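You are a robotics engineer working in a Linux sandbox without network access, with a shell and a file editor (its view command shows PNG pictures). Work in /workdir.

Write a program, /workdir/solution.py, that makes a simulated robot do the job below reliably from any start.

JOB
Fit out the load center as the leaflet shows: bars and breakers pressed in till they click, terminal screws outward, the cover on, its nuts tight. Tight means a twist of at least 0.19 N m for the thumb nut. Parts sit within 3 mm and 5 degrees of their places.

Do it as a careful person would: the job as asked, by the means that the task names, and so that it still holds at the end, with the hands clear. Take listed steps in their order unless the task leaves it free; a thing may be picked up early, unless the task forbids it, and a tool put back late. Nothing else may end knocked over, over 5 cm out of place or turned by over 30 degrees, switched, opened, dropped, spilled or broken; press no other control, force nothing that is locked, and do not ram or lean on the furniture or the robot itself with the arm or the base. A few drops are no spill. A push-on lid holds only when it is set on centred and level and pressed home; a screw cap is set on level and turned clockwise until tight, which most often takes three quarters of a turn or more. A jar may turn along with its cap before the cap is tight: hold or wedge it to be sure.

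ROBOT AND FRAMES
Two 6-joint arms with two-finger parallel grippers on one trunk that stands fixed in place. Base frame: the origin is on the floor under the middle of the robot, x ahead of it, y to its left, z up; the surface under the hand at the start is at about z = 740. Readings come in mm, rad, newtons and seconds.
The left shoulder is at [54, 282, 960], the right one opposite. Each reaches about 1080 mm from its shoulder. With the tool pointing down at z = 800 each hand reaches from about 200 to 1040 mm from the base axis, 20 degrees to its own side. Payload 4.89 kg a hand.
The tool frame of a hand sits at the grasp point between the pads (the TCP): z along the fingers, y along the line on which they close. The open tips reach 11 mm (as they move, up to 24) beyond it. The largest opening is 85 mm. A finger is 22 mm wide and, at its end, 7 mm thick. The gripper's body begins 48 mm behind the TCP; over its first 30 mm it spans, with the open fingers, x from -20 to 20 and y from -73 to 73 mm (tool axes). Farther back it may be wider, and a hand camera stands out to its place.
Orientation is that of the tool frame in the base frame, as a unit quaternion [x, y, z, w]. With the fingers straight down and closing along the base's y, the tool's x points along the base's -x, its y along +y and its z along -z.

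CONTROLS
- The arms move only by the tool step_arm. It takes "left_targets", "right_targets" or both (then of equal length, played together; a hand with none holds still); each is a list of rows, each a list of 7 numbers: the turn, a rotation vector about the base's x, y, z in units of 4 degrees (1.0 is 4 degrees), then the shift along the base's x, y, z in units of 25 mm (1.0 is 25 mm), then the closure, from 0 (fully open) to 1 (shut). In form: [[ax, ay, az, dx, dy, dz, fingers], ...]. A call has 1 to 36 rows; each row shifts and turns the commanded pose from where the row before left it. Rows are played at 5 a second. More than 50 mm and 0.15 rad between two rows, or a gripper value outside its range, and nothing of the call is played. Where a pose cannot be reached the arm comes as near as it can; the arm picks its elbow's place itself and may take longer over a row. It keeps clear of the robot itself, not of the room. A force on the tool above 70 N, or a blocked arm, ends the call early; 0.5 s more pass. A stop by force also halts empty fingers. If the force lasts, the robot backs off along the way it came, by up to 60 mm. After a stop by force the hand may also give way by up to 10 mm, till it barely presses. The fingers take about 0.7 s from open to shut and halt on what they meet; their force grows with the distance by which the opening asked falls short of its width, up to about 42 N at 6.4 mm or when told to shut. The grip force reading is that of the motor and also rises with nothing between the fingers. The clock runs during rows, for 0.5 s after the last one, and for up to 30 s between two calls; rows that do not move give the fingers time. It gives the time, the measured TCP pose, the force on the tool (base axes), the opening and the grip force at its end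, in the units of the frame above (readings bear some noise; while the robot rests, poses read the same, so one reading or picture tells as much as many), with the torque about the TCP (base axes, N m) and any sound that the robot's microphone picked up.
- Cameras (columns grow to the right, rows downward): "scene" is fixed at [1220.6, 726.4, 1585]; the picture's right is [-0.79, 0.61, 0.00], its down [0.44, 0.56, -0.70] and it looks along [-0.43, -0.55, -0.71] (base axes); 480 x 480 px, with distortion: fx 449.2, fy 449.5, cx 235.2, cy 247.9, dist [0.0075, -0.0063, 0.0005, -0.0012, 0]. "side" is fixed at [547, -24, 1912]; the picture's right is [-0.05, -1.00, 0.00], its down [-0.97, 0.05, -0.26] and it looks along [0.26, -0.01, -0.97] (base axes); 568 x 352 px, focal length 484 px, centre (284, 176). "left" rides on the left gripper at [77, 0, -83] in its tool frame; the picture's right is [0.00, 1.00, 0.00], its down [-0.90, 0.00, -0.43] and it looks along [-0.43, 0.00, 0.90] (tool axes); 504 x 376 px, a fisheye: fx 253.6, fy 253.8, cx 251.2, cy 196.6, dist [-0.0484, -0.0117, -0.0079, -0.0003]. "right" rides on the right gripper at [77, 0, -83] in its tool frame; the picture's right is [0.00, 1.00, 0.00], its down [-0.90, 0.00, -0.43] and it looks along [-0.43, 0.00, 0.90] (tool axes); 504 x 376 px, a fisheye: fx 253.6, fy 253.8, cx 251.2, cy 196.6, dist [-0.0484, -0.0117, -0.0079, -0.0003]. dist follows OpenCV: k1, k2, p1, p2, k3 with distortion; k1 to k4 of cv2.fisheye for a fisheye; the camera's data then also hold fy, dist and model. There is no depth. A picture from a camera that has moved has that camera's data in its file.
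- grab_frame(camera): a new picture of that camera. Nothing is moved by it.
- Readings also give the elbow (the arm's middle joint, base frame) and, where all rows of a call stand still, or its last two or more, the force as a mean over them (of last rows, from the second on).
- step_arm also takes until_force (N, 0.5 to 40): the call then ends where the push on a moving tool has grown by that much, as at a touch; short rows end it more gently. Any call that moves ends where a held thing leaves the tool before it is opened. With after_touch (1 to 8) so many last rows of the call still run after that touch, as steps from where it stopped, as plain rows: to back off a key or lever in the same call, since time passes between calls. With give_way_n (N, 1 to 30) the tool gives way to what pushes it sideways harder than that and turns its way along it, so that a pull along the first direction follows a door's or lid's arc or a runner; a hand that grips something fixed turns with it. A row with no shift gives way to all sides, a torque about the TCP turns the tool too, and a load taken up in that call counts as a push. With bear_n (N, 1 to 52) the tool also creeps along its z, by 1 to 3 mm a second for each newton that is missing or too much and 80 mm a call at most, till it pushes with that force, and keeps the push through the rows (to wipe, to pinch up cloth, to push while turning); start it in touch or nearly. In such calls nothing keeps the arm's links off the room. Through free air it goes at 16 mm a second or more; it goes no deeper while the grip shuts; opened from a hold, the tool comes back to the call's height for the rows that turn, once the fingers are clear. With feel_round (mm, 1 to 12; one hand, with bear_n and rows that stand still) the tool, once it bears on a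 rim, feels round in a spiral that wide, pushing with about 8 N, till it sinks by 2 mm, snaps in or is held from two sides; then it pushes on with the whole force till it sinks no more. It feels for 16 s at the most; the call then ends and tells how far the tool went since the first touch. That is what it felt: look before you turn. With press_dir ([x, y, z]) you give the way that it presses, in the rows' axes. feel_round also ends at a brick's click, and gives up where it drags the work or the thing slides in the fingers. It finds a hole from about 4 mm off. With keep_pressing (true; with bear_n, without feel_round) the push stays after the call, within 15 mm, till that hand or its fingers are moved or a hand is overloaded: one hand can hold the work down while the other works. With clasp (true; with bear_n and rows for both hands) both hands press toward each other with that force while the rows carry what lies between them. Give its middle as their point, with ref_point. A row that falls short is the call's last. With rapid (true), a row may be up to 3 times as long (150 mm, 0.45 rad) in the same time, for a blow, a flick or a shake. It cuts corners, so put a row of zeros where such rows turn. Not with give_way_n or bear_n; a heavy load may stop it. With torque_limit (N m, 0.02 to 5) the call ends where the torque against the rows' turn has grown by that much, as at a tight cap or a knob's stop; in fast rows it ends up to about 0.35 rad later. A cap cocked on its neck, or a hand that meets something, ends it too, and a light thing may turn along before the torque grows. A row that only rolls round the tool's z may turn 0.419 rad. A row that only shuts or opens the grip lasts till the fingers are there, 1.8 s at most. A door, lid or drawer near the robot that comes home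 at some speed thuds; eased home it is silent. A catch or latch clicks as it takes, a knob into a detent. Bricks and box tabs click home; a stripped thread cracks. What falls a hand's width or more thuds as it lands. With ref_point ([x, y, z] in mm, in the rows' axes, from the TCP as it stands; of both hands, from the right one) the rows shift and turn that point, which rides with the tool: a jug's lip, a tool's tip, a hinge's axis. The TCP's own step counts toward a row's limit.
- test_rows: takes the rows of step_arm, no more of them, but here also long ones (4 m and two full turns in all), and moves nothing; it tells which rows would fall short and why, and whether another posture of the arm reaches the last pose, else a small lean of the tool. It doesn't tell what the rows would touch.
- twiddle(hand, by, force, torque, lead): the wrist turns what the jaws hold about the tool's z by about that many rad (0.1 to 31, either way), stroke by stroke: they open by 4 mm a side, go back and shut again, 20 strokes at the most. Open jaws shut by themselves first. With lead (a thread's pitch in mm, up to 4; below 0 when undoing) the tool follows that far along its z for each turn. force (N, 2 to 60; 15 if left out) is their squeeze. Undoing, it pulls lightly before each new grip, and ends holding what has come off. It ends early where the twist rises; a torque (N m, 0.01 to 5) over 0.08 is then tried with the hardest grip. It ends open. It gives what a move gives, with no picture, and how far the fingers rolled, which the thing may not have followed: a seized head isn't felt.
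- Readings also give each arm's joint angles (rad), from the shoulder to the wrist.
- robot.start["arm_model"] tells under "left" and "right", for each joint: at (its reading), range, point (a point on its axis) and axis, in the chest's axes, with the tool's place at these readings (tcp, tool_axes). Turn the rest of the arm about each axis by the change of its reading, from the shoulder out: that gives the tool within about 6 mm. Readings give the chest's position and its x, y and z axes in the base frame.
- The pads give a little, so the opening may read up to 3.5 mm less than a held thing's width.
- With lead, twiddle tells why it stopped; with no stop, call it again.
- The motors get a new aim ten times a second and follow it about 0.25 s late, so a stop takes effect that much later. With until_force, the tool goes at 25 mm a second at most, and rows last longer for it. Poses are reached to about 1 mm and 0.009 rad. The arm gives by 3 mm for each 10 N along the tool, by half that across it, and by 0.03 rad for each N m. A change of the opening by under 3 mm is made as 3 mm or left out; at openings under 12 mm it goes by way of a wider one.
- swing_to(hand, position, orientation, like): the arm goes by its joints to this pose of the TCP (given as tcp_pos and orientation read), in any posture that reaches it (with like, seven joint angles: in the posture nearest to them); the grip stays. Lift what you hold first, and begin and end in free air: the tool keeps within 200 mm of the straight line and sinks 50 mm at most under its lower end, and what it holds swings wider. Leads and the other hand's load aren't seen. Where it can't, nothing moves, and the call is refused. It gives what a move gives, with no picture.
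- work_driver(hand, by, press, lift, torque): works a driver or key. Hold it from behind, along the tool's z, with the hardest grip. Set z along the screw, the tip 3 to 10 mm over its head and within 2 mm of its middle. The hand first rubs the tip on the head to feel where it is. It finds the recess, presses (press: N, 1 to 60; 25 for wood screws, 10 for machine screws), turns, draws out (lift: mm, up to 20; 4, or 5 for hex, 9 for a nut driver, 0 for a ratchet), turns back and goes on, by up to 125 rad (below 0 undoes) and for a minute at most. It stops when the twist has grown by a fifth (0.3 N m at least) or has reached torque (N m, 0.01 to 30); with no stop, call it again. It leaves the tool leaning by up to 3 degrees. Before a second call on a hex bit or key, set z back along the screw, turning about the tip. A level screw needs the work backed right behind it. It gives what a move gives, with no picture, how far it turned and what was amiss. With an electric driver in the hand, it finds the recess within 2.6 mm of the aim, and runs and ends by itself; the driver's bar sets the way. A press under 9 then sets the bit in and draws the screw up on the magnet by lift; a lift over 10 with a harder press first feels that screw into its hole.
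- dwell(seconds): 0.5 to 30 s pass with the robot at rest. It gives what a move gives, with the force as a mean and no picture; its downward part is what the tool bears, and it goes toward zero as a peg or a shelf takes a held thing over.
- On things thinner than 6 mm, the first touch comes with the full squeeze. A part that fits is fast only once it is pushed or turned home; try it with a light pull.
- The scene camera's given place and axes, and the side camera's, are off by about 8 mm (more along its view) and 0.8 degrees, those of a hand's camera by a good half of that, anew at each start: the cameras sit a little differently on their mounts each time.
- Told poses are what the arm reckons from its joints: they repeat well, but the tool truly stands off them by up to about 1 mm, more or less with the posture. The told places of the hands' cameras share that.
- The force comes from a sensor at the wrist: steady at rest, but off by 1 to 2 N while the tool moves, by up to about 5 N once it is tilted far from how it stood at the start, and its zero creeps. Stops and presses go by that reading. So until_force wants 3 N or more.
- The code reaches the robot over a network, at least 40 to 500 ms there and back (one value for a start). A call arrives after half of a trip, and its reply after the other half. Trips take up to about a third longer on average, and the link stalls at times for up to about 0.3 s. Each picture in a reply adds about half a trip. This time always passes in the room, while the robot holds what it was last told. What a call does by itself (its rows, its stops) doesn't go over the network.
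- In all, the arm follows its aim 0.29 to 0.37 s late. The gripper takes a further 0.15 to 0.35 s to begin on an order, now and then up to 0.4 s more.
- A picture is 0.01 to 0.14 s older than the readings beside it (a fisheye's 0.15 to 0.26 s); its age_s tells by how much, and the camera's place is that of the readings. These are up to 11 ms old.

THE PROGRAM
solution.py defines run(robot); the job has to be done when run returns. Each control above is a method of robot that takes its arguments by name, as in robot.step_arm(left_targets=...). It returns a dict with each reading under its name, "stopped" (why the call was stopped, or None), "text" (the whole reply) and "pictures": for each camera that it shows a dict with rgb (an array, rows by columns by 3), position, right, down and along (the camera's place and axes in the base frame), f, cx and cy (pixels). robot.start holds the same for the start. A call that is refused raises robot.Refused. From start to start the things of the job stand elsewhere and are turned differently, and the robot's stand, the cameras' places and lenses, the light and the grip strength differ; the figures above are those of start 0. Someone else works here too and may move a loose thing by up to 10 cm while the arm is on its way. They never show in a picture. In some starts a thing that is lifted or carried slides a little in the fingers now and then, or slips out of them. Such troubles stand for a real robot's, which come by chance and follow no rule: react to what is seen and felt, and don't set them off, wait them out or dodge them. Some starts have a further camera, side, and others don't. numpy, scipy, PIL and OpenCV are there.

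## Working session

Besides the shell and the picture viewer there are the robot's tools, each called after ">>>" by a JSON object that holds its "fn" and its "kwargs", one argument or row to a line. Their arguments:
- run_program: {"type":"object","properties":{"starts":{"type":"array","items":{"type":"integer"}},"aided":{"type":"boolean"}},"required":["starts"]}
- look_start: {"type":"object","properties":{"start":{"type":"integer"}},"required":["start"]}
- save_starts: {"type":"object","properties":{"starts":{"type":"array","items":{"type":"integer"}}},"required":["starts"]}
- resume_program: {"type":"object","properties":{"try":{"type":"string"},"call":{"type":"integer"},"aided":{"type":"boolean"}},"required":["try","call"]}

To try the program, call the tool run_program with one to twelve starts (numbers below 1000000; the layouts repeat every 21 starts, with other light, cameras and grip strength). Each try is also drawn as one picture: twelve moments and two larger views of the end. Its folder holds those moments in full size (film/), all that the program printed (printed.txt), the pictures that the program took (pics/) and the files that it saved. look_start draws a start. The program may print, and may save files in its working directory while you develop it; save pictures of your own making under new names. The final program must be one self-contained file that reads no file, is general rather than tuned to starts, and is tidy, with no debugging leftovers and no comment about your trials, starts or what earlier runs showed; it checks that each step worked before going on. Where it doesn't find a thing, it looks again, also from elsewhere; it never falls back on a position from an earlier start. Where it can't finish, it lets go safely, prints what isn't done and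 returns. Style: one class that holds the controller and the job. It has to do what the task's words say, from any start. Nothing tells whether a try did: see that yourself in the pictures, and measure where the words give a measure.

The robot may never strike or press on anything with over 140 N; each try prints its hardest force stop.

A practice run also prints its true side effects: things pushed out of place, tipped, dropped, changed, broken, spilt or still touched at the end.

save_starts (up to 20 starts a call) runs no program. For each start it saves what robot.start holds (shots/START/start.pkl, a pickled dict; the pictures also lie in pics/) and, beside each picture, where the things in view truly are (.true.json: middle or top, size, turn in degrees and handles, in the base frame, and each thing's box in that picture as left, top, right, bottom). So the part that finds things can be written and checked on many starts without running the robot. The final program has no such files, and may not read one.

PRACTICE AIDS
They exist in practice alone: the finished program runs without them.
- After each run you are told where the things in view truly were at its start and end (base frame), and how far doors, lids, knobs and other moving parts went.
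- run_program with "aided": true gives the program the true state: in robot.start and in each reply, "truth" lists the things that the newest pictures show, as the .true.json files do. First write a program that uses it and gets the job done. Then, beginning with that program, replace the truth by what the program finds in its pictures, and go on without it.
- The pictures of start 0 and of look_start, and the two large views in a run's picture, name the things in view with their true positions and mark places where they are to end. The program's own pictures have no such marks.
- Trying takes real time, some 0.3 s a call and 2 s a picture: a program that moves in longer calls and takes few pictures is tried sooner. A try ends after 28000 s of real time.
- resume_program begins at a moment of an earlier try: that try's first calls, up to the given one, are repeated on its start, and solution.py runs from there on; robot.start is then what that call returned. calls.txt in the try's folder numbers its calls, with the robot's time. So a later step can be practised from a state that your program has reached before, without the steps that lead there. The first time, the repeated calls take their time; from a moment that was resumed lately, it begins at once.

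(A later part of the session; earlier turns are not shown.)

```bash
cd /workdir && cat mk.sh && wc -l src/*.py && cat src/c_dev.py
```

```text
#!/bin/bash
# mk.sh [extra.py]  -> development build ; mk.sh final -> clean build
cd /workdir
cat src/a_helpers.py src/b_job.py > core.py
if [ "$1" = final ]; then cp core.py solution.py; else cat core.py $1 src/c_dev.py > solution.py; fi
python3 -m py_compile solution.py
  553 src/a_helpers.py
  840 src/b_job.py
   71 src/c_dev.py
 1464 total


# ---- development hooks
import time as _time, traceback as _tb, pickle as _pk
np.set_printoptions(precision=1, suppress=True, linewidth=250)
_log = open('log.txt', 'w'); _depth = [0]; _views = []; _hunts = []; _calls = [0]
def log(*a): print(' ' * _depth[0] + ' '.join(str(x) for x in a), file=_log, flush=True)
def _fmt(x):
    if isinstance(x, np.ndarray) and x.shape == (4, 4): return str(np.r_[x[:3, 3], tool_angles(x)[0], tool_angles(x)[1]]) if x[2, 2] < 0 else str(np.r_[x[:3, 3], bearing(x[:2, 0])])
    if isinstance(x, SimpleNamespace):
        if hasattr(x, 'blocks'): return x.name
        if hasattr(x, 'direct'): return '<%s %s direct=%s cost=%.0f w=%.0f roll=%d %s>' % (x.hand, _fmt(x.part), x.direct, x.cost, x.grip.width, x.grip.roll, _fmt(x.tool))
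        if hasattr(x, 'shape'): return '<%s %s%s q=%.2f>' % (x.shape.name, np.r_[centre(x), bearing(x.pose[:2, 0])], '' if x.pose[2, 2] > .9999 else ' up%s' % x.pose[2, :3].round(2).tolist(), getattr(x, 'quality', 0)) + ('a%.2f e%.2f' % (x.alike, x.explains) if hasattr(x, 'explains') else '')
        return '<>'
    if isinstance(x, list): return '[' + ' '.join(_fmt(y) for y in x) + ']'
    return str(x)
def _wrap(name, args=True):
    f = getattr(Fitter, name)
    def g(self, *a, **k):
        log(name, 't%.0f' % self.reading['time_s'], 'call', _calls[0], *([_fmt(x) for x in a] if args else [])); _depth[0] += 1
        if name == 'hunt': _hunts.append(dict(shape=a[0].name, views=[v.index for v in a[1]], args=a[2:], call=_calls[0], done=len(LEAFLET) - len(self.todo), loose=[(p.shape.name, p.pose, p.quality, p.alike) for p in self.loose])); log('hunt#', len(_hunts) - 1, _hunts[-1]['views'])
        r = f(self, *a, **k); _depth[0] -= 1
        if name == 'examine' and r: log('   truth', [(t['name'], t['centre'], t['yaw'], t['tilt']) for t in (getattr(self, '_tr', None) or []) if np.linalg.norm(t['centre'] - centre(r)) < 25])
        if r is not None: log('=>', name, _fmt(r))
        if name == 'measure_hold': log('   seen', self.held.shape.name, self.held.seen[0], '%.2f' % self.held.seen[1], self._truth(self.held))
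        if name == 'calibrate' and r: log('   cam', unnudge(inv(MOUNT) @ self.camera[a[0]]).round(2).tolist(), 'box', unnudge(self.box.pose).round(2).tolist(), self.offset[a[0]])
        if name == 'survey': [log('   ', _fmt(p)) for p in self.loose]
        return r
    setattr(Fitter, name, g)
for _n in 'feel_height calibrate survey pick check examine hunt choose free_spot let_go set_down recover fit screw_on click_in put_cover_on'.split() + globals().get('DEV_MORE', []):
    if hasattr(Fitter, _n): _wrap(_n, _n not in ('hunt', 'choose', 'pick', 'check', 'click_in', 'screw_on', 'put_cover_on'))
def _truth(self, held):
    T = self.tool(held.hand); c = move(T @ held.pose, held.shape.middle)
    L = [t for t in (getattr(self, '_tr', None) or []) if np.linalg.norm(t['centre'] - c) < 25]
    return [('true-assumed', (np.array(t['centre']) - c) @ T[:3, :3], 'yaw', float(round(wrap((t['yaw'] + 90 - bearing((T @ held.pose)[:2, 0])) * 2) / 2, 1)), 'tilt', t['tilt']) for t in L]
Fitter._truth = _truth
class _Spy:
    def __init__(s, robot): s.r = robot; s.start = robot.start; s.Refused = robot.Refused; s.f = None
    def __getattr__(s, n):
        def g(**k):
            cut = globals().get('DEV_CUT', lambda *a: False)(s.f, n, k)
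            r = getattr(s.r, n)(**k); _calls[0] += 1
            if cut: r['stopped'] = 'TEST DROP: the held thing left the tool'
            tr = r.get('truth')
            if tr: s.f._tr = tr['things'] if isinstance(tr, dict) else tr
            if n == 'grab_frame': return r
            h = k.get('hand') or ('left' if 'left_targets' in k else 'right')
            T = frame(np.add(r[h + '_tcp_pos'], s.f.offset[h]), Rotation.from_quat(r[h + '_orientation']).as_matrix())
            extra = [l[:260] for l in r['text'].split('\n') if not l.startswith(('left_', 'right_', 'chest', 'time_s', 'left joints', 'right joints', 'truth', 'stopped'))]
            st = r['stopped'] or ''
            log('.', _calls[0], n[:4], h[0], 'n%d' % len(k.get(h + '_targets', [])), 'u%s' % k.get('until_force', ''), _fmt(T), 'F', np.array(r[h + '_contact_force']), 'op', r[h + '_opening'], 'TOUCH' if 'as much as was asked' in st else st[:330], *extra)
            return r
        return g
_look = Fitter.look
def look(self, hand):
    v = _look(self, hand); _views.append(dict(call=_calls[0], hand=hand, raw=v.raw, f=v.f, c=v.c, k=v.k, tool=v.tool, pose=v.pose, w=self.reading[hand + '_opening'],
        held=None if self.held is None else (self.held.shape.name, self.held.pose, self.held.grip.width), truth=getattr(self, '_tr', None)))
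    v.index = len(_views) - 1; log('. %d look %d' % (_calls[0], len(_views) - 1)); return v
Fitter.look = look
def resume(f, name, done):
    D = _pk.load(open('/workdir/runs/%s/views.pkl' % name, 'rb')); f.camera = D['camera']
    if 'offset' in D: f.box = thing(BOX, D['box']); f.offset = D['offset']
    else: f.box = thing(BOX, D['box']['left']); f.offset['right'] = (D['box']['left'] - D['box']['right'])[:3, 3]
    f.ground = f.box.pose[2, 3]; f.aim = {h: f.tool(h) for h in SIDES}; f.todo = f.todo[done:]
    f.jaws = {h: f.reading[h + '_opening'] for h in SIDES}
def run(robot):
    spy = _Spy(robot); f = spy.f = Fitter(spy); t0 = _time.time()
    try: globals().get('DEV_RUN', Fitter.run)(f)
    except Exception: print(_tb.format_exc()[-900:]); log(_tb.format_exc())
    _pk.dump(dict(views=_views, hunts=_hunts, camera=f.camera, box=f.box.pose, offset=f.offset), open('views.pkl', 'wb'))
    print('left', len(f.todo), 'pics', len(_views), 'cpu %.0f real %.0f' % (_time.process_time(), _time.time() - t0))
```

```bash
cd /workdir && cat src/a_helpers.py
```

```text
"""Fit out a load center with two arms and the cameras on their hands.

Lengths are in mm and angles in degrees. Poses are 4 x 4 matrices. Each thing is described by a few
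coloured blocks, which serve to find it in a picture, to measure its pose and to keep clear of it.
"""
from functools import cache
from itertools import islice, product
from types import SimpleNamespace

import cv2
import numpy as np
from scipy.spatial.transform import Rotation


# ---------------------------------------------------------------------------------------- poses

def frame(xyz=(0, 0, 0), rotation=np.eye(3)):
    pose = np.eye(4)
    pose[:3, :3], pose[:3, 3] = rotation, xyz
    return pose


def nudge(x=0., y=0., z=0., rx=0., ry=0., rz=0.):
    """The pose made of a shift and a rotation vector."""
    return frame((x, y, z), Rotation.from_rotvec([rx, ry, rz], degrees=True).as_matrix())


def unnudge(pose):
    return np.r_[pose[:3, 3], Rotation.from_matrix(pose[:3, :3]).as_rotvec(degrees=True)]


def inv(pose):
    return np.linalg.inv(pose)


def move(pose, points):
    return np.asarray(points, float) @ pose[:3, :3].T + pose[:3, 3]


def raised(pose, by):
    return frame((0, 0, by)) @ pose


def at_height(pose, z):
    return raised(pose, z - pose[2, 3])


def bearing(vector):
    return np.degrees(np.arctan2(vector[1], vector[0]))


def along(angle):
    return np.array([np.cos(np.radians(angle)), np.sin(np.radians(angle))])


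def wrap(angle):
    return (angle + 180) % 360 - 180


def tool_pose(xyz, yaw=0., lean=(0., 0.)):
    """Fingers down and turned by yaw, then leaned so that they point toward +x and +y."""
    return nudge(*xyz, lean[1], -lean[0]) @ nudge(rz=yaw) @ nudge(ry=180)


def tool_angles(pose):
    """The yaw and lean from which tool_pose makes this orientation."""
    z = pose[:3, 2]
    lean = along(bearing(z)) * np.degrees(np.arccos(np.clip(-z[2], -1, 1)))
    return bearing((nudge(rx=-lean[1], ry=lean[0]) @ pose)[:2, 0] * -1), lean


# --------------------------------------------------------------------------------------- shapes

TAN = np.array([190., 160., 118.])
BLACK, CHARCOAL, SLATE = (45, 42, 38), (56, 52, 48), (76, 70, 65)
GREY, STEEL, WHITE = (190, 186, 180), (200, 196, 190), (240, 238, 232)
BLUE, YELLOW, RED, GREEN = (95, 145, 225), (228, 205, 55), (235, 50, 42), (55, 170, 72)
COPPER, BRASS, BORE = (205, 110, 58), (195, 142, 42), (70, 45, 12)


def block(x, y, z, colour, edges=True, disc=False):
    """A cuboid, or an upright cylinder, by its spans; a single number spans both ways."""
    spans = np.array([sorted(s) if np.ndim(s) else (-s, s) for s in (x, y, z)], float)
    return [*spans[:, 0], *spans[:, 1], *colour, edges, disc]


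def peg(x, y, radius, z, colour, edges=True):
    return block((x - radius, x + radius), (y - radius, y + radius), z, colour, edges, disc=True)


def corners(row):
    ring = along(np.arange(0, 360, 30)).T if row[10] else np.array([(1, 1), (1, -1), (-1, -1), (-1, 1)])
    flat = (row[:2] + row[3:5] + ring * (row[3:5] - row[:2])) / 2
    return np.vstack([np.insert(flat, 2, z, 1) for z in row[[2, 5]]])


def surface(blocks, gap):
    """Patches on the outside of the blocks, about gap apart."""
    patches = []
    for row in blocks:
        middle, half = (row[:3] + row[3:6]) / 2, (row[3:6] - row[:3]) / 2
        counts = np.ceil(2 * half / gap)
        for axis in range(3):
            ticks = [(-1., 1.) if k == axis else (np.arange(count) * 2 + 1) / count - 1 for k, count in enumerate(counts)]
            share = np.stack(np.meshgrid(*ticks), -1).reshape(-1, 3)
            normal = share * np.eye(3)[axis]
            if row[10]:
                share[:, :2] *= (np.abs(share[:, :2]).max(1) / (np.hypot(*share[:, :2].T) + 1e-9))[:, None]
                normal = normal if axis == 2 else share * [1, 1, 0]
            area = np.prod(np.delete(2 * half / counts, axis))
            patches.append(np.c_[middle + half * share, normal, np.tile([area, *row[6:9]], (len(share), 1))])
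    patches = np.vstack(patches)
    scaled = np.abs((patches[:, None, :3] + .05 * patches[:, None, 3:6]) * 2 - blocks[:, :3] - blocks[:, 3:6])
    scaled /= blocks[:, 3:6] - blocks[:, :3]
    buried = (scaled.max(-1) < 1) & (np.linalg.norm(scaled[..., :2], axis=-1) * blocks[:, 10] < 1)
    patches = patches[~buried.any(1)]
    colours, paint = np.unique(patches[:, 7:], axis=0, return_inverse=True)
    return SimpleNamespace(points=patches[:, :3], normals=patches[:, 3:6], areas=patches[:, 6],
                           colours=colours, paint=paint.ravel())


def kind(name, family, blocks, keys, grain, turn_step, symmetry=1):
    """keys: the blocks by which it is searched for, on a grid of grain mm and turn_step degrees."""
    blocks = np.array(blocks, float)
    half, skin = blocks[:, 3:6].max(0) / [1, 1, 2], surface(blocks, 2 * grain + 1)
    main = (np.bincount(skin.paint, skin.areas) > .15 * skin.areas.sum()) | (skin.colours == blocks[0, 6:9]).all(1)
    return SimpleNamespace(name=name, family=family, blocks=blocks, keys=keys, grain=grain, turn_step=turn_step,
                           symmetry=symmetry, half=half, middle=half * [0, 0, 1], skin=skin, main_paints=np.flatnonzero(main),
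                           corners=np.vstack([corners(row) for row in blocks]))


def breaker(name, colour, poles):
    """The terminal screws lie toward +x."""
    half = 12.5 + (poles - 1) * PITCH / 2
    blocks = [block(22, half, (45, 57), colour), block(38, half, (0, 45), CHARCOAL),
              block((1.6, 8.6), half - 7.5, (57, 65.5), BLACK)]
    blocks += [peg(30, (k - (poles - 1) / 2) * PITCH, 4.5, (45, 46), STEEL, edges=False) for k in range(poles)]
    return kind(name, 'breaker', blocks, [0], 2., 10)


def bar(name, colour, foot):
    blocks = [block(50, 6, (8, 20), colour), block(50, 6, (0, 8), foot)]
    for x in np.linspace(-43, 43, 8):
        blocks += [peg(x, 0, 3.3, (20, 21.2), STEEL), block((x - 1.8, x + 1.8), 6.1, (12.2, 15.8), CHARCOAL, edges=False)]
    return kind(name, 'bar', blocks, [0], 2., 6, symmetry=2)


def cover():
    """The label lies toward -y."""
    sheet = (0, 2.6)
    blocks = [block(34.7, (-155, -95.5), (2.6, 2.7), YELLOW), block(5.6, 50, (27, 35.5), CHARCOAL, edges=False),
              block(17.5, 80, sheet, GREY), block(64.8, (-170, -80), sheet, GREY),
              block(64.8, (80, 95), sheet, GREY), block(64.8, (149, 170), sheet, GREY)]
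    for s in (1, -1):
        blocks += [block((s * 64.8, s * 115), 170, sheet, GREY), block((s * 24, s * 64.8), (95, 149), sheet, GREY)]
    return kind('cover', 'cover', blocks, [0, 1, 6, 8], 4., 3)


def box():
    """The holders of the bars lie toward -y, the socket of the main breaker toward +y."""
    blocks = [block(85.4, 82.7, (3, 13.4), SLATE), block(54.8, (-117.1, -94.9), (3, 34.4), WHITE),
              block(54.8, (-153.4, -131.2), (3, 34.4), GREEN), block(43.6, (90.7, 153.6), (3, 17.4), CHARCOAL),
              block(113, 168, (0, 3), GREY, edges=False), block(2.8, 80, (13.4, 27), BLACK, edges=False)]
    for s in (1, -1):
        blocks += [block((s * 113, s * 115), 170, (0, RIM), GREY), block(115, (s * 168, s * 170), (0, RIM), GREY),
                   block((s * 3, s * 24.4), 78.5, (13.4, 13.7), COPPER),
                   block((s * 80.2, s * 85.4), 83.1, (13.4, 19.4), STEEL)]
        blocks += [block((s * 81.7, s * 115), (t * 136.7, t * 170), (RIM - 8, RIM), GREY) for t in (1, -1)]
    blocks += [peg(x, y, 3, (RIM, 78.5), STEEL, edges=False) for x, y in STUDS]
    return kind('box', 'box', blocks, [0, 1, 2, 3], 4., 3)


def tip(opening):
    """How far the fingertips reach beyond the tool's centre point."""
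    return np.sqrt(57.5 ** 2 - (opening / 2 - 5.7) ** 2) - 33


def gripper(opening):
    """The hand as its camera sees it; only the pads have exact edges."""
    y, z = opening / 2 + .35, tip(opening) - .2
    blocks = [block(20, 40, (-90, -48), BLACK, edges=False), block(37, 37, (-200, -82), BLACK, edges=False)]
    for s in (1, -1):
        blocks += [block(10.6, (s * y, s * (y + 6.5)), (z - 37.5, z), CHARCOAL),
                   block(9, (s * (y + 6.5), s * (y + 14)), (z - 38, z - 5), CHARCOAL, edges=False),
                   block(15, (s * (y + 1), s * (y + 32)), (z - 62, z - 36), CHARCOAL, edges=False),
                   block(20, (s * (y + 1), s * 73), (-90, z - 55), CHARCOAL, edges=False)]
    return np.array(blocks, float)


PITCH = 26.2
RIM = 61.1
STUDS = (-97, 152), (97, -152), (97, 152), (-97, -152)
BOX, COVER = box(), cover()
NUT = kind('thumb nut', 'nut', [peg(0, 0, 13, (4.5, 14), BRASS), peg(0, 0, 3.2, (-.1, 14.1), BORE),
                                peg(0, 0, 9.2, (0, 4.5), BRASS)], [0, 1], 1., 360)
NEUTRAL, GROUND = bar('neutral bar', STEEL, WHITE), bar('ground bar', COPPER, GREEN)
MAIN, DOUBLE = breaker('main breaker', GREEN, 2), breaker('red breaker', RED, 2)
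B15, B20, TANDEM = (breaker(name + ' breaker', colour, 1)
                    for name, colour in (('blue', BLUE), ('yellow', YELLOW), ('white', WHITE)))
MOUNT = frame((77, 0, -82.5), Rotation.from_euler('zyx', [90, -25.5, 0], degrees=True).as_matrix())


def cast(blocks, origin, rays):
    """Where rays first hit the blocks: the distance, the block, and the axis of the face."""
    rays = np.where(np.abs(rays) < 1e-9, 1e-9, rays)[:, None, :]
    a, b = (blocks[:, :3] - origin) / rays, (blocks[:, 3:6] - origin) / rays
    enter, leave = np.minimum(a, b), np.maximum(a, b)
    for k in np.flatnonzero(blocks[:, 10]):
        offset, flat = origin[:2] - (blocks[k, :2] + blocks[k, 3:5]) / 2, rays[:, 0, :2]
        square = (flat ** 2).sum(1)
        middle = -flat @ offset / square
        chord = middle ** 2 + ((blocks[k, 3] - blocks[k, 0]) ** 2 / 4 - offset @ offset) / square
        chord = np.sign(chord) * np.sqrt(np.abs(chord))
        enter[:, k, :2], leave[:, k, :2] = (middle - chord)[:, None], (middle + chord)[:, None]
    distance = enter.max(-1)
    distance = np.where((distance <= leave.min(-1)) & (distance > 0), distance, np.inf)
    ray, hit = np.arange(len(distance)), distance.argmin(1)
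    return distance[ray, hit], hit, enter[ray, hit].argmax(-1)


def render(blocks, origin, rays, up):
    """The colours that the rays meet, lit from above, and how far away."""
    distance, hit, axis = cast(blocks, origin, rays)
    return blocks[hit, 6:9] * (.62 + .38 * up[axis, None] ** 2), distance


def outline(blocks, gap):
    """Points along the edges of the blocks, with the edges' directions."""
    points, directions = [], []
    for row in blocks[blocks[:, 9] > 0]:
        low, size = row[:3], row[3:6] - row[:3]
        if row[10]:
            ring = along(np.arange(0, 360, 15)).T
            for z in (0, 1):
                points.append(low + size * np.c_[(ring + 1) / 2, np.full(len(ring), z)])
                directions.append(np.c_[-ring[:, 1], ring[:, 0], np.zeros(len(ring))])
            continue
        for axis in np.flatnonzero(size >= 5):
            count = max(1, int((size[axis] - 3) / gap))
            share = (1.5 + (np.arange(count) + .5) / count * (size[axis] - 3)) / size[axis]
            for corner in ((0, 0), (0, 1), (1, 0), (1, 1)):
                points.append(low + size * np.insert(np.tile(np.array(corner, float), (count, 1)), axis, share, 1))
                directions.append(np.tile(np.eye(3)[axis], (count, 1)))
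    return np.vstack(points), np.vstack(directions)


# ------------------------------------------------------------------------------------- pictures

def bend(view, angle):
    return np.polyval([*view.k[::-1], 1], angle ** 2)


def to_pixels(view, points):
    """Fisheye projection of points given in the camera's axes."""
    radius = np.maximum(np.hypot(points[..., 0], points[..., 1]), 1e-9)
    angle = np.minimum(np.arctan2(radius, points[..., 2]), 1.3)
    return view.c + view.f * points[..., :2] * (angle * bend(view, angle) / radius)[..., None]


def to_rays(view, pixels):
    flat = (pixels - view.c) / view.f
    angle = radius = np.maximum(np.linalg.norm(flat, axis=-1), 1e-9)
    for _ in range(8):
        angle = np.minimum(radius / bend(view, angle), 1.3)
    return np.concatenate([flat * (np.sin(angle) / radius)[..., None], np.cos(angle)[..., None]], -1)


def sample(image, pixels):
    pixels = np.ascontiguousarray(pixels, np.float32)
    if pixels.ndim == 2:
        return sample(image, pixels[None])[0] if len(pixels) else np.zeros((0, *image.shape[2:]))
    return cv2.remap(image, pixels, None, cv2.INTER_LINEAR)


def balance(rgb):
    """Even out brightness and colour cast by the look of the table."""
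    rgb = rgb.astype(np.float32)
    r, g, b = np.moveaxis(rgb, -1, 0)
    table = (r > 100) & (r < 250) & (g > .72 * r) & (g < .95 * r) & (b > .55 * g) & (b < .86 * g)
    return rgb * (TAN / np.median(rgb[table], 0)).astype(np.float32) if table.mean() > .02 else rgb


def free_pixels(view, camera=None, opening=0.):
    """The pixels that the lens covers and, if the camera's pose in the tool is given, no finger hides."""
    height, width = view.rgb.shape[:2]
    grid = np.stack(np.meshgrid(np.arange(1., width + 2, 3), np.arange(1., height + 2, 3)), -1)
    hidden = np.linalg.norm(grid - view.c, axis=-1) > 240
    if camera is not None:
        rays = to_rays(view, grid.reshape(-1, 2)) @ camera[:3, :3].T
        hidden |= np.isfinite(cast(gripper(opening), camera[:3, 3], rays)[0]).reshape(hidden.shape)
    hidden = cv2.dilate(hidden.astype(np.uint8), np.ones((3, 3), np.uint8))
    free = np.kron(1 - hidden, np.ones((3, 3)))[:height, :width].astype(np.float32)
    free[:4] = free[-4:] = free[:, :4] = free[:, -4:] = 0
    return free


def unhidden(view, pixels, distance):
    """Which points, given by their pixels and distances, are hidden neither by the fingers nor by known things."""
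    return (sample(view.free, pixels) > .99) & (distance < sample(view.behind, pixels)[..., 3] + 4)


def tone(rgb):
    """Colours on a scale on which hue counts for much and shading for little."""
    rgb = np.log(np.asarray(rgb, np.float32) + 40)
    return rgb - .72 * rgb.mean(-1, keepdims=True)


def likeness(rgb, colour):
    """How much pixels look like a colour, from 0 to 1."""
    spread = .12 + .5 * np.linalg.norm(tone(colour) - tone(TAN), axis=-1)
    return np.exp(-(np.linalg.norm(tone(rgb) - tone(colour), axis=-1) / np.minimum(spread, .42)) ** 2)


def sheens(colour):
    """The colours that a surface shows where it mirrors a lamp."""
    rest = 1 - np.asarray(colour) / 255
    if tuple(colour) in (COPPER, BRASS):
        return [255 - 255 * rest ** power for power in (1.7, 2.6, 4.5)]
    return [255 - 255 * rest * share for share in ((.8, .6) if np.ptp(colour) > 60 else (.9,))]


def find_edges(view, blocks, pose, reach, gap):
    """Match the visible edges of blocks, at a pose in the camera's axes, to edges within reach pixels."""
    points, directions = outline(blocks, gap)
    origin = inv(pose)[:3, 3]
    distance = np.linalg.norm(points - origin, axis=1)
    pixels = to_pixels(view, move(pose, points))
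    seen = unhidden(view, pixels, distance)
    seen[seen] = cast(blocks, origin, ((points - origin) / distance[:, None])[seen])[0] > distance[seen] - .3
    points, directions, distance, pixels = points[seen], directions[seen], distance[seen], pixels[seen]
    tangent = to_pixels(view, move(pose, points + directions)) - pixels
    length = np.linalg.norm(tangent, axis=1) + 1e-9
    tangent /= length[:, None]
    normal = tangent[:, ::-1] * [1, -1]
    side = []
    for s in (-2.2, -.15, .15, 2.2):
        colour, depth = render(blocks, origin, to_rays(view, pixels + s * normal) @ pose[:3, :3], (view.pose @ pose)[2, :3])
        side.append(np.where(np.isfinite(depth)[:, None], colour, sample(view.behind, pixels + 2.2 * np.sign(s) * normal)[:, :3]))
    contrast = np.linalg.norm(side[2] - side[1], axis=1)
    clutter = np.linalg.norm(side[0] - side[1], axis=1) + np.linalg.norm(side[2] - side[3], axis=1)
    clean = (contrast > 40) & (clutter < .3 * contrast) & (length * distance > .35 * view.f[0])
    points, pixels, tangent, normal = points[clean], pixels[clean], tangent[clean], normal[clean]
    if not len(points):
        return SimpleNamespace(points=points, pixels=pixels, normal=normal, weight=np.zeros(0))
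    shifts = np.arange(-reach - 1.5, reach + 1.6, .5)
    line = pixels[:, None] + shifts[:, None] * normal[:, None]
    profile = sum(sample(view.rgb, line + s * tangent[:, None]) for s in (-1, 0, 1)) / 3
    change, expected = tone(profile[:, 4:]) - tone(profile[:, :-4]), (tone(side[2]) - tone(side[1]))[clean, None]
    agreement = (change * expected).sum(-1) / (np.linalg.norm(change, axis=-1) * np.linalg.norm(expected, axis=-1) + 1e-9)
    slope = np.linalg.norm(profile[:, 4:] - profile[:, :-4], axis=-1) / 2 * np.clip(.5 + agreement, 0, 1)
    before, here, after, shifts = slope[:, :-2], slope[:, 1:-1], slope[:, 2:], shifts[3:-3]
    peak = (here >= before) & (here > after)
    best = np.arange(len(points)), np.where(peak, here * np.exp(-.5 * (shifts / reach) ** 2), -1e9).argmax(1)
    curve = np.minimum(before[best] - 2 * here[best] + after[best], -1e-6)
    shift = shifts[best[1]] + .25 * np.clip((before[best] - after[best]) / curve, -1, 1)
    return SimpleNamespace(points=points, pixels=pixels + shift[:, None] * normal, normal=normal,
                           weight=np.clip((here[best] - 6) / 20, 0, 1) * peak[best])


def fit_edges(sights, poses_of, start, spread, reaches, gap=3.):
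    """Fit parameters to the edges in several (view, blocks); poses_of gives the blocks' poses in each camera.

    spread is how far from zero each parameter is expected to lie. Also returns the share of matched edges.
    """
    values, prior = np.array(start, float), np.diag(1 / np.array(spread, float) ** 2)
    for reach in reaches:
        found = [find_edges(view, blocks, pose, reach, gap) for (view, blocks), pose in zip(sights, poses_of(values))]
        strength = np.concatenate([edges.weight for edges in found])

        def misses(trial):
            return np.concatenate([((to_pixels(view, move(pose, e.points)) - e.pixels) * e.normal).sum(1)
                                   for (view, _), pose, e in zip(sights, poses_of(trial), found)])
        for _ in range(3):
            miss = misses(values)
            slopes = np.stack([(misses(values + 1e-3 * unit) - miss) / 1e-3 for unit in np.eye(len(values))], 1)
            weight = strength / (1 + (2 * miss / reach) ** 2) ** 2
            values -= np.linalg.solve(slopes.T @ (slopes * weight[:, None]) + prior,
                                      slopes.T @ (miss * weight) + prior @ values)
    tolerance = 1.5 if len(sights) == 1 else 2.
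    return values, (strength > .2) @ np.clip(1.1 - .35 * (1.4 * misses(values) / tolerance) ** 2, 0, 1) / (len(strength) + 3)


def resemblance(view, shape, pose):
    """How well the view shows a thing at a pose, from 0 to 1, and which share of its top is in sight."""
    skin = shape.skin
    top = skin.normals @ pose[2, :3] > .55
    points, paint, pose = skin.points[top], skin.paint[top], inv(view.pose) @ pose
    origin, pixels = inv(pose)[:3, 3], to_pixels(view, move(pose, points))
    free = unhidden(view, pixels, np.linalg.norm(points - origin, axis=1))
    seen = free & (cast(shape.blocks, origin, points - origin)[0] > .999)
    scores = [np.max([likeness(sample(view.rgb, pixels[seen & (paint == k)]), look) for look in [colour, *sheens(colour)[:2]]], 0).mean()
              for k, colour in enumerate(skin.colours) if (seen & (paint == k)).sum() > 2]
    return np.mean(scores or [0.]), free.mean()


def search(view, shape, ground, middle, radius):
    """Poses at which the key colours of a thing stand out in the view, best first."""
    ticks = np.arange(-radius - shape.half.max(), radius + shape.half.max(), shape.grain)
    grid = np.stack(np.meshgrid(middle[0] + ticks, middle[1] + ticks, indexing='ij'), -1)
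    margin = max(3 * shape.grain, 4)
    size = int((np.hypot(*np.abs(shape.blocks[shape.keys][:, :5]).max(0)[[3, 4]]) + margin) / shape.grain) + 1
    window = np.stack(np.meshgrid(*[np.arange(-size, size + 1) * shape.grain] * 2, indexing='ij'), -1)
    turns = np.arange(0, 180 if len(shape.keys) == 1 else 360, shape.turn_step)
    scores = np.zeros((len(turns), len(ticks), len(ticks)), np.float32)
    for row in shape.blocks[shape.keys]:
        pixels = to_pixels(view, move(inv(view.pose), np.insert(grid, 2, ground + row[5], -1)))
        paint = likeness(sample(view.rgb, pixels), row[6:9]) * sample(view.free, pixels)
        for score, turn in zip(scores, turns):
            offset = window @ nudge(rz=turn)[:2, :2] - (row[:2] + row[3:5]) / 2
            half = (row[3:5] - row[:2]) / 2
            beyond = np.linalg.norm(offset, axis=-1) - half[0] if row[10] else (np.abs(offset) - half).max(-1)
            inside, around = beyond <= 0, (beyond > 0) & (beyond <= margin)
            kernel = (inside / inside.sum() - around / around.sum()) / len(shape.keys)
            score += cv2.filter2D(paint.astype(np.float32), -1, kernel, borderType=cv2.BORDER_CONSTANT)
    best = scores.max(0)
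    peaks = (best == cv2.dilate(best, np.ones((size, size), np.uint8))) & (best > .15)
    peaks &= np.linalg.norm(grid - middle[:2], axis=-1) < radius
    return [(best[i, j], nudge(*grid[i, j], ground, rz=turns[scores[:, i, j].argmax()]))
            for i, j in sorted(zip(*np.nonzero(peaks)), key=lambda peak: -best[peak])]


def refine(views, shape, pose, leeway=6., free=(0, 1, 5)):
    """A pose fitted to edges within leeway mm, and the share of them that were found.

    free picks the shifts and turns that may change; as a rule the thing only slides over the table.
    """
    middle = frame(move(pose, shape.middle))

    def placed(v):
        return middle @ nudge(*v @ np.eye(6)[list(free)]) @ inv(middle) @ pose
    nearest = min(np.linalg.norm(move(pose, 2 * shape.middle) - view.pose[:3, 3]) / view.f[0] for view in views)
    values, matched = fit_edges([(view, shape.blocks) for view in views], lambda v: [inv(view.pose) @ placed(v) for view in views],
                                np.zeros(len(free)), [8] * len(free), np.geomspace(max(5, leeway / nearest), 2, 4),
                                min(3, shape.half[1] / 3))
    return placed(values), matched


def altered(record, **changes):
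    return SimpleNamespace(**{**vars(record), **changes})


def without_glare(view, shape):
    """The view with the glare that brass and copper can throw put back to their colour."""
    red, green, blue = np.moveaxis(view.raw.astype(int), -1, 0)
    if shape is NUT:
        glare, colour = cv2.dilate(np.uint8(green > 240), np.ones((2, 2), np.uint8)) > 0, BRASS
    elif shape is GROUND:
        glare, colour = (red > 240) & (red > blue + 70) & (red > green + 15), COPPER
    else:
        return view
    return altered(view, rgb=np.where(glare[..., None], np.float32(colour), view.rgb))


def centre(part):
    return move(part.pose, part.shape.middle)


def on_table(points):
    return (points[..., 0] > 440) & (points[..., 0] < 1150) & (np.abs(points[..., 1]) < 740)


def with_backdrop(view, parts, ground, memories=()):
    """The view with the colours and distances that it would show if only the known parts stood on the table.

    The colours come from remembered views that saw the same points, else from the blocks.
    """
    height, width = view.free.shape
    grid = np.stack(np.meshgrid(np.arange(.5, width, 2), np.arange(.5, height, 2)), -1)
    rays, origin = to_rays(view, grid) @ view.pose[:3, :3].T, view.pose[:3, 3]
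    known = np.float32(np.dstack([np.broadcast_to(TAN, rays.shape), (origin[2] - ground) / np.maximum(-rays[..., 2], .1)]))
    for part in parts:
        near = np.linalg.norm(np.cross(rays, centre(part) - origin), axis=-1) < np.linalg.norm(part.shape.half)
        drawn = np.c_[render(part.shape.blocks, move(inv(part.pose), origin), rays[near] @ part.pose[:3, :3], part.pose[2, :3])]
        known[near] = np.where(drawn[:, 3:] < known[near][:, 3:], drawn, known[near])
    points, seen, least = origin + rays * known[..., 3:], tone(sample(view.rgb, grid)), np.inf
    for old in memories:
        local = np.float32(move(inv(old.pose), points))
        pixels = to_pixels(old, local)
        colour, gap = sample(old.rgb, pixels), sample(old.behind, pixels)[..., 3] - np.linalg.norm(local, axis=-1)
        miss = np.where((sample(old.free, pixels) > .99) & (np.abs(gap) < 6), np.linalg.norm(tone(colour) - seen, axis=-1), np.inf)
        known[miss < least, :3], least = colour[miss < least], np.minimum(least, miss)
    known[~on_table(points), :3] = sample(view.rgb, grid)[~on_table(points)]
    return altered(view, behind=cv2.resize(known, (width, height), interpolation=cv2.INTER_NEAREST))


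def evidence(view, shape):
    """For each colour of a shape, how much better it explains each pixel than the backdrop does, from -1 to 1."""
    seen = tone(view.rgb)

    def distance(colour, shades, others=()):
        looks = [*(colour * shade for shade in shades), *others]
        return np.min([np.linalg.norm(seen - tone(look), axis=-1) for look in looks], 0).clip(.06, .6)
    rival = np.minimum(distance(view.behind[..., :3], (.6, .8, 1.05)), .4)
    layers = [np.clip((rival - distance(colour, (TAN / 340, .25, .55, .8, 1.1), sheens(colour))) / .12, -1, 1)
              for colour in shape.skin.colours]
    return np.stack([cv2.GaussianBlur(layer * view.free, (0, 0), 1) for layer in layers])


def support(view, layers, points, paint):
    """The evidence for points of given colours, and the rays from the camera to them."""
    rays = np.float32(points - view.pose[:3, 3])
    pixels = np.int32(to_pixels(view, rays @ np.float32(view.pose[:3, :3])) + .5)
    column, row = np.clip(pixels[..., 0], 0, layers.shape[2] - 1), np.clip(pixels[..., 1], 0, layers.shape[1] - 1)
    distance = np.linalg.norm(rays, axis=-1)
    return layers[paint, row, column] * (distance < view.behind[row, column, 3] + 5), rays / distance[..., None]


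def clues(sights, shape, middle, radius):
    """(point, paint) round a spot on the table at which several (view, evidence) show a main colour, best first."""
    ticks, found = np.arange(-radius, radius, 4.), []
    grid = middle + np.stack(np.meshgrid(ticks, ticks, (6, 13, 22, 32, 42, 52, 64, 78, 92, 106), indexing='ij'), -1)
    for paint in shape.main_paints:
        votes = np.sort([support(view, layers, grid, paint)[0] for view, layers in sights], 0)
        scores = cv2.GaussianBlur(votes[-2] + np.maximum(votes, -.4).sum(0) / 3, (0, 0), 1)
        best = scores.max(-1) * on_table(grid[:, :, 0])
        peaks = (best == cv2.dilate(best, np.ones((17, 17), np.uint8))) & (best > .2)
        peaks = sorted(zip(*np.nonzero(peaks)), key=lambda peak: -best[peak])
        found += [(rank / 2 - best[i, j], grid[i, j, scores[i, j].argmax()], paint) for rank, (i, j) in enumerate(peaks)]
    return [clue[1:] for clue in sorted(found, key=lambda clue: clue[0])]


def agreement(sights, shape, turns, places, count, floor):
    """How much of the evidence a thing explains at each of many poses, by about count patches of its skin.

    Patches that would lie under the map of heights called floor count against it.
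    """
    skin, total = shape.skin, 0
    some = slice(None, None, len(skin.areas) // count + 1)
    points = np.float32(skin.points[some] @ turns.swapaxes(1, 2) + places[:, None])
    normals = np.float32(skin.normals[some] @ turns.swapaxes(1, 2))
    for view, layers in sights:
        value, rays = support(view, layers, points, skin.paint[some])
        total += value * np.maximum(-(normals * rays).sum(-1), 0) * 4 / len(sights)
    return (total - 2 * (points[..., 2] < under(floor, points) - 3)) @ skin.areas[some] / skin.areas[some].sum()


def rummage(sights, shape, clue, paint, ground, floor):
    """A few poses, however tipped, that best explain the evidence round a clue."""
    random, keyed = np.random.default_rng(0), shape.skin.points[shape.skin.paint == paint] - shape.middle
    turns = Rotation.random(6000, random_state=0).as_matrix()
    turns = turns[turns[:, 2, 2] > .5] if shape is COVER else turns
    spots = clue - (turns @ random.choice(keyed, len(turns))[..., None])[..., 0]
    for step, kept in enumerate((120, 120, 80, 80, 50, 50, 30, 30, 20, 20, 12, 12, 8, 8, 4)):
        brood, spread = min(1 + 9 * step, 12), .84 ** step
        noise = random.normal(size=(len(spots), brood, 6)) * (np.arange(brood) > 0)[:, None] * spread
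        swing = Rotation.from_rotvec(noise[..., 3:].reshape(-1, 3) * 12 / shape.half.max()).as_matrix()
        turns, spots = swing @ np.repeat(turns, brood, 0), (spots[:, None] + 7 * noise[..., :3]).reshape(-1, 3)
        spots[:, 2] = np.maximum(spots[:, 2], ground - (turns[:, 2] @ (shape.corners - shape.middle).T).min(1))
        scores = agreement(sights, shape, turns, spots - turns @ shape.middle, 120 if step < 4 else 400, floor)
        best = scores.reshape(-1, brood).argmax(1) + np.arange(0, len(scores), brood)
        best = best[np.argsort(-scores[best])[:kept]]
        turns, spots = turns[best], spots[best]
    return [frame(spot - turn @ shape.middle, turn) for turn, spot in zip(turns, spots)]
```

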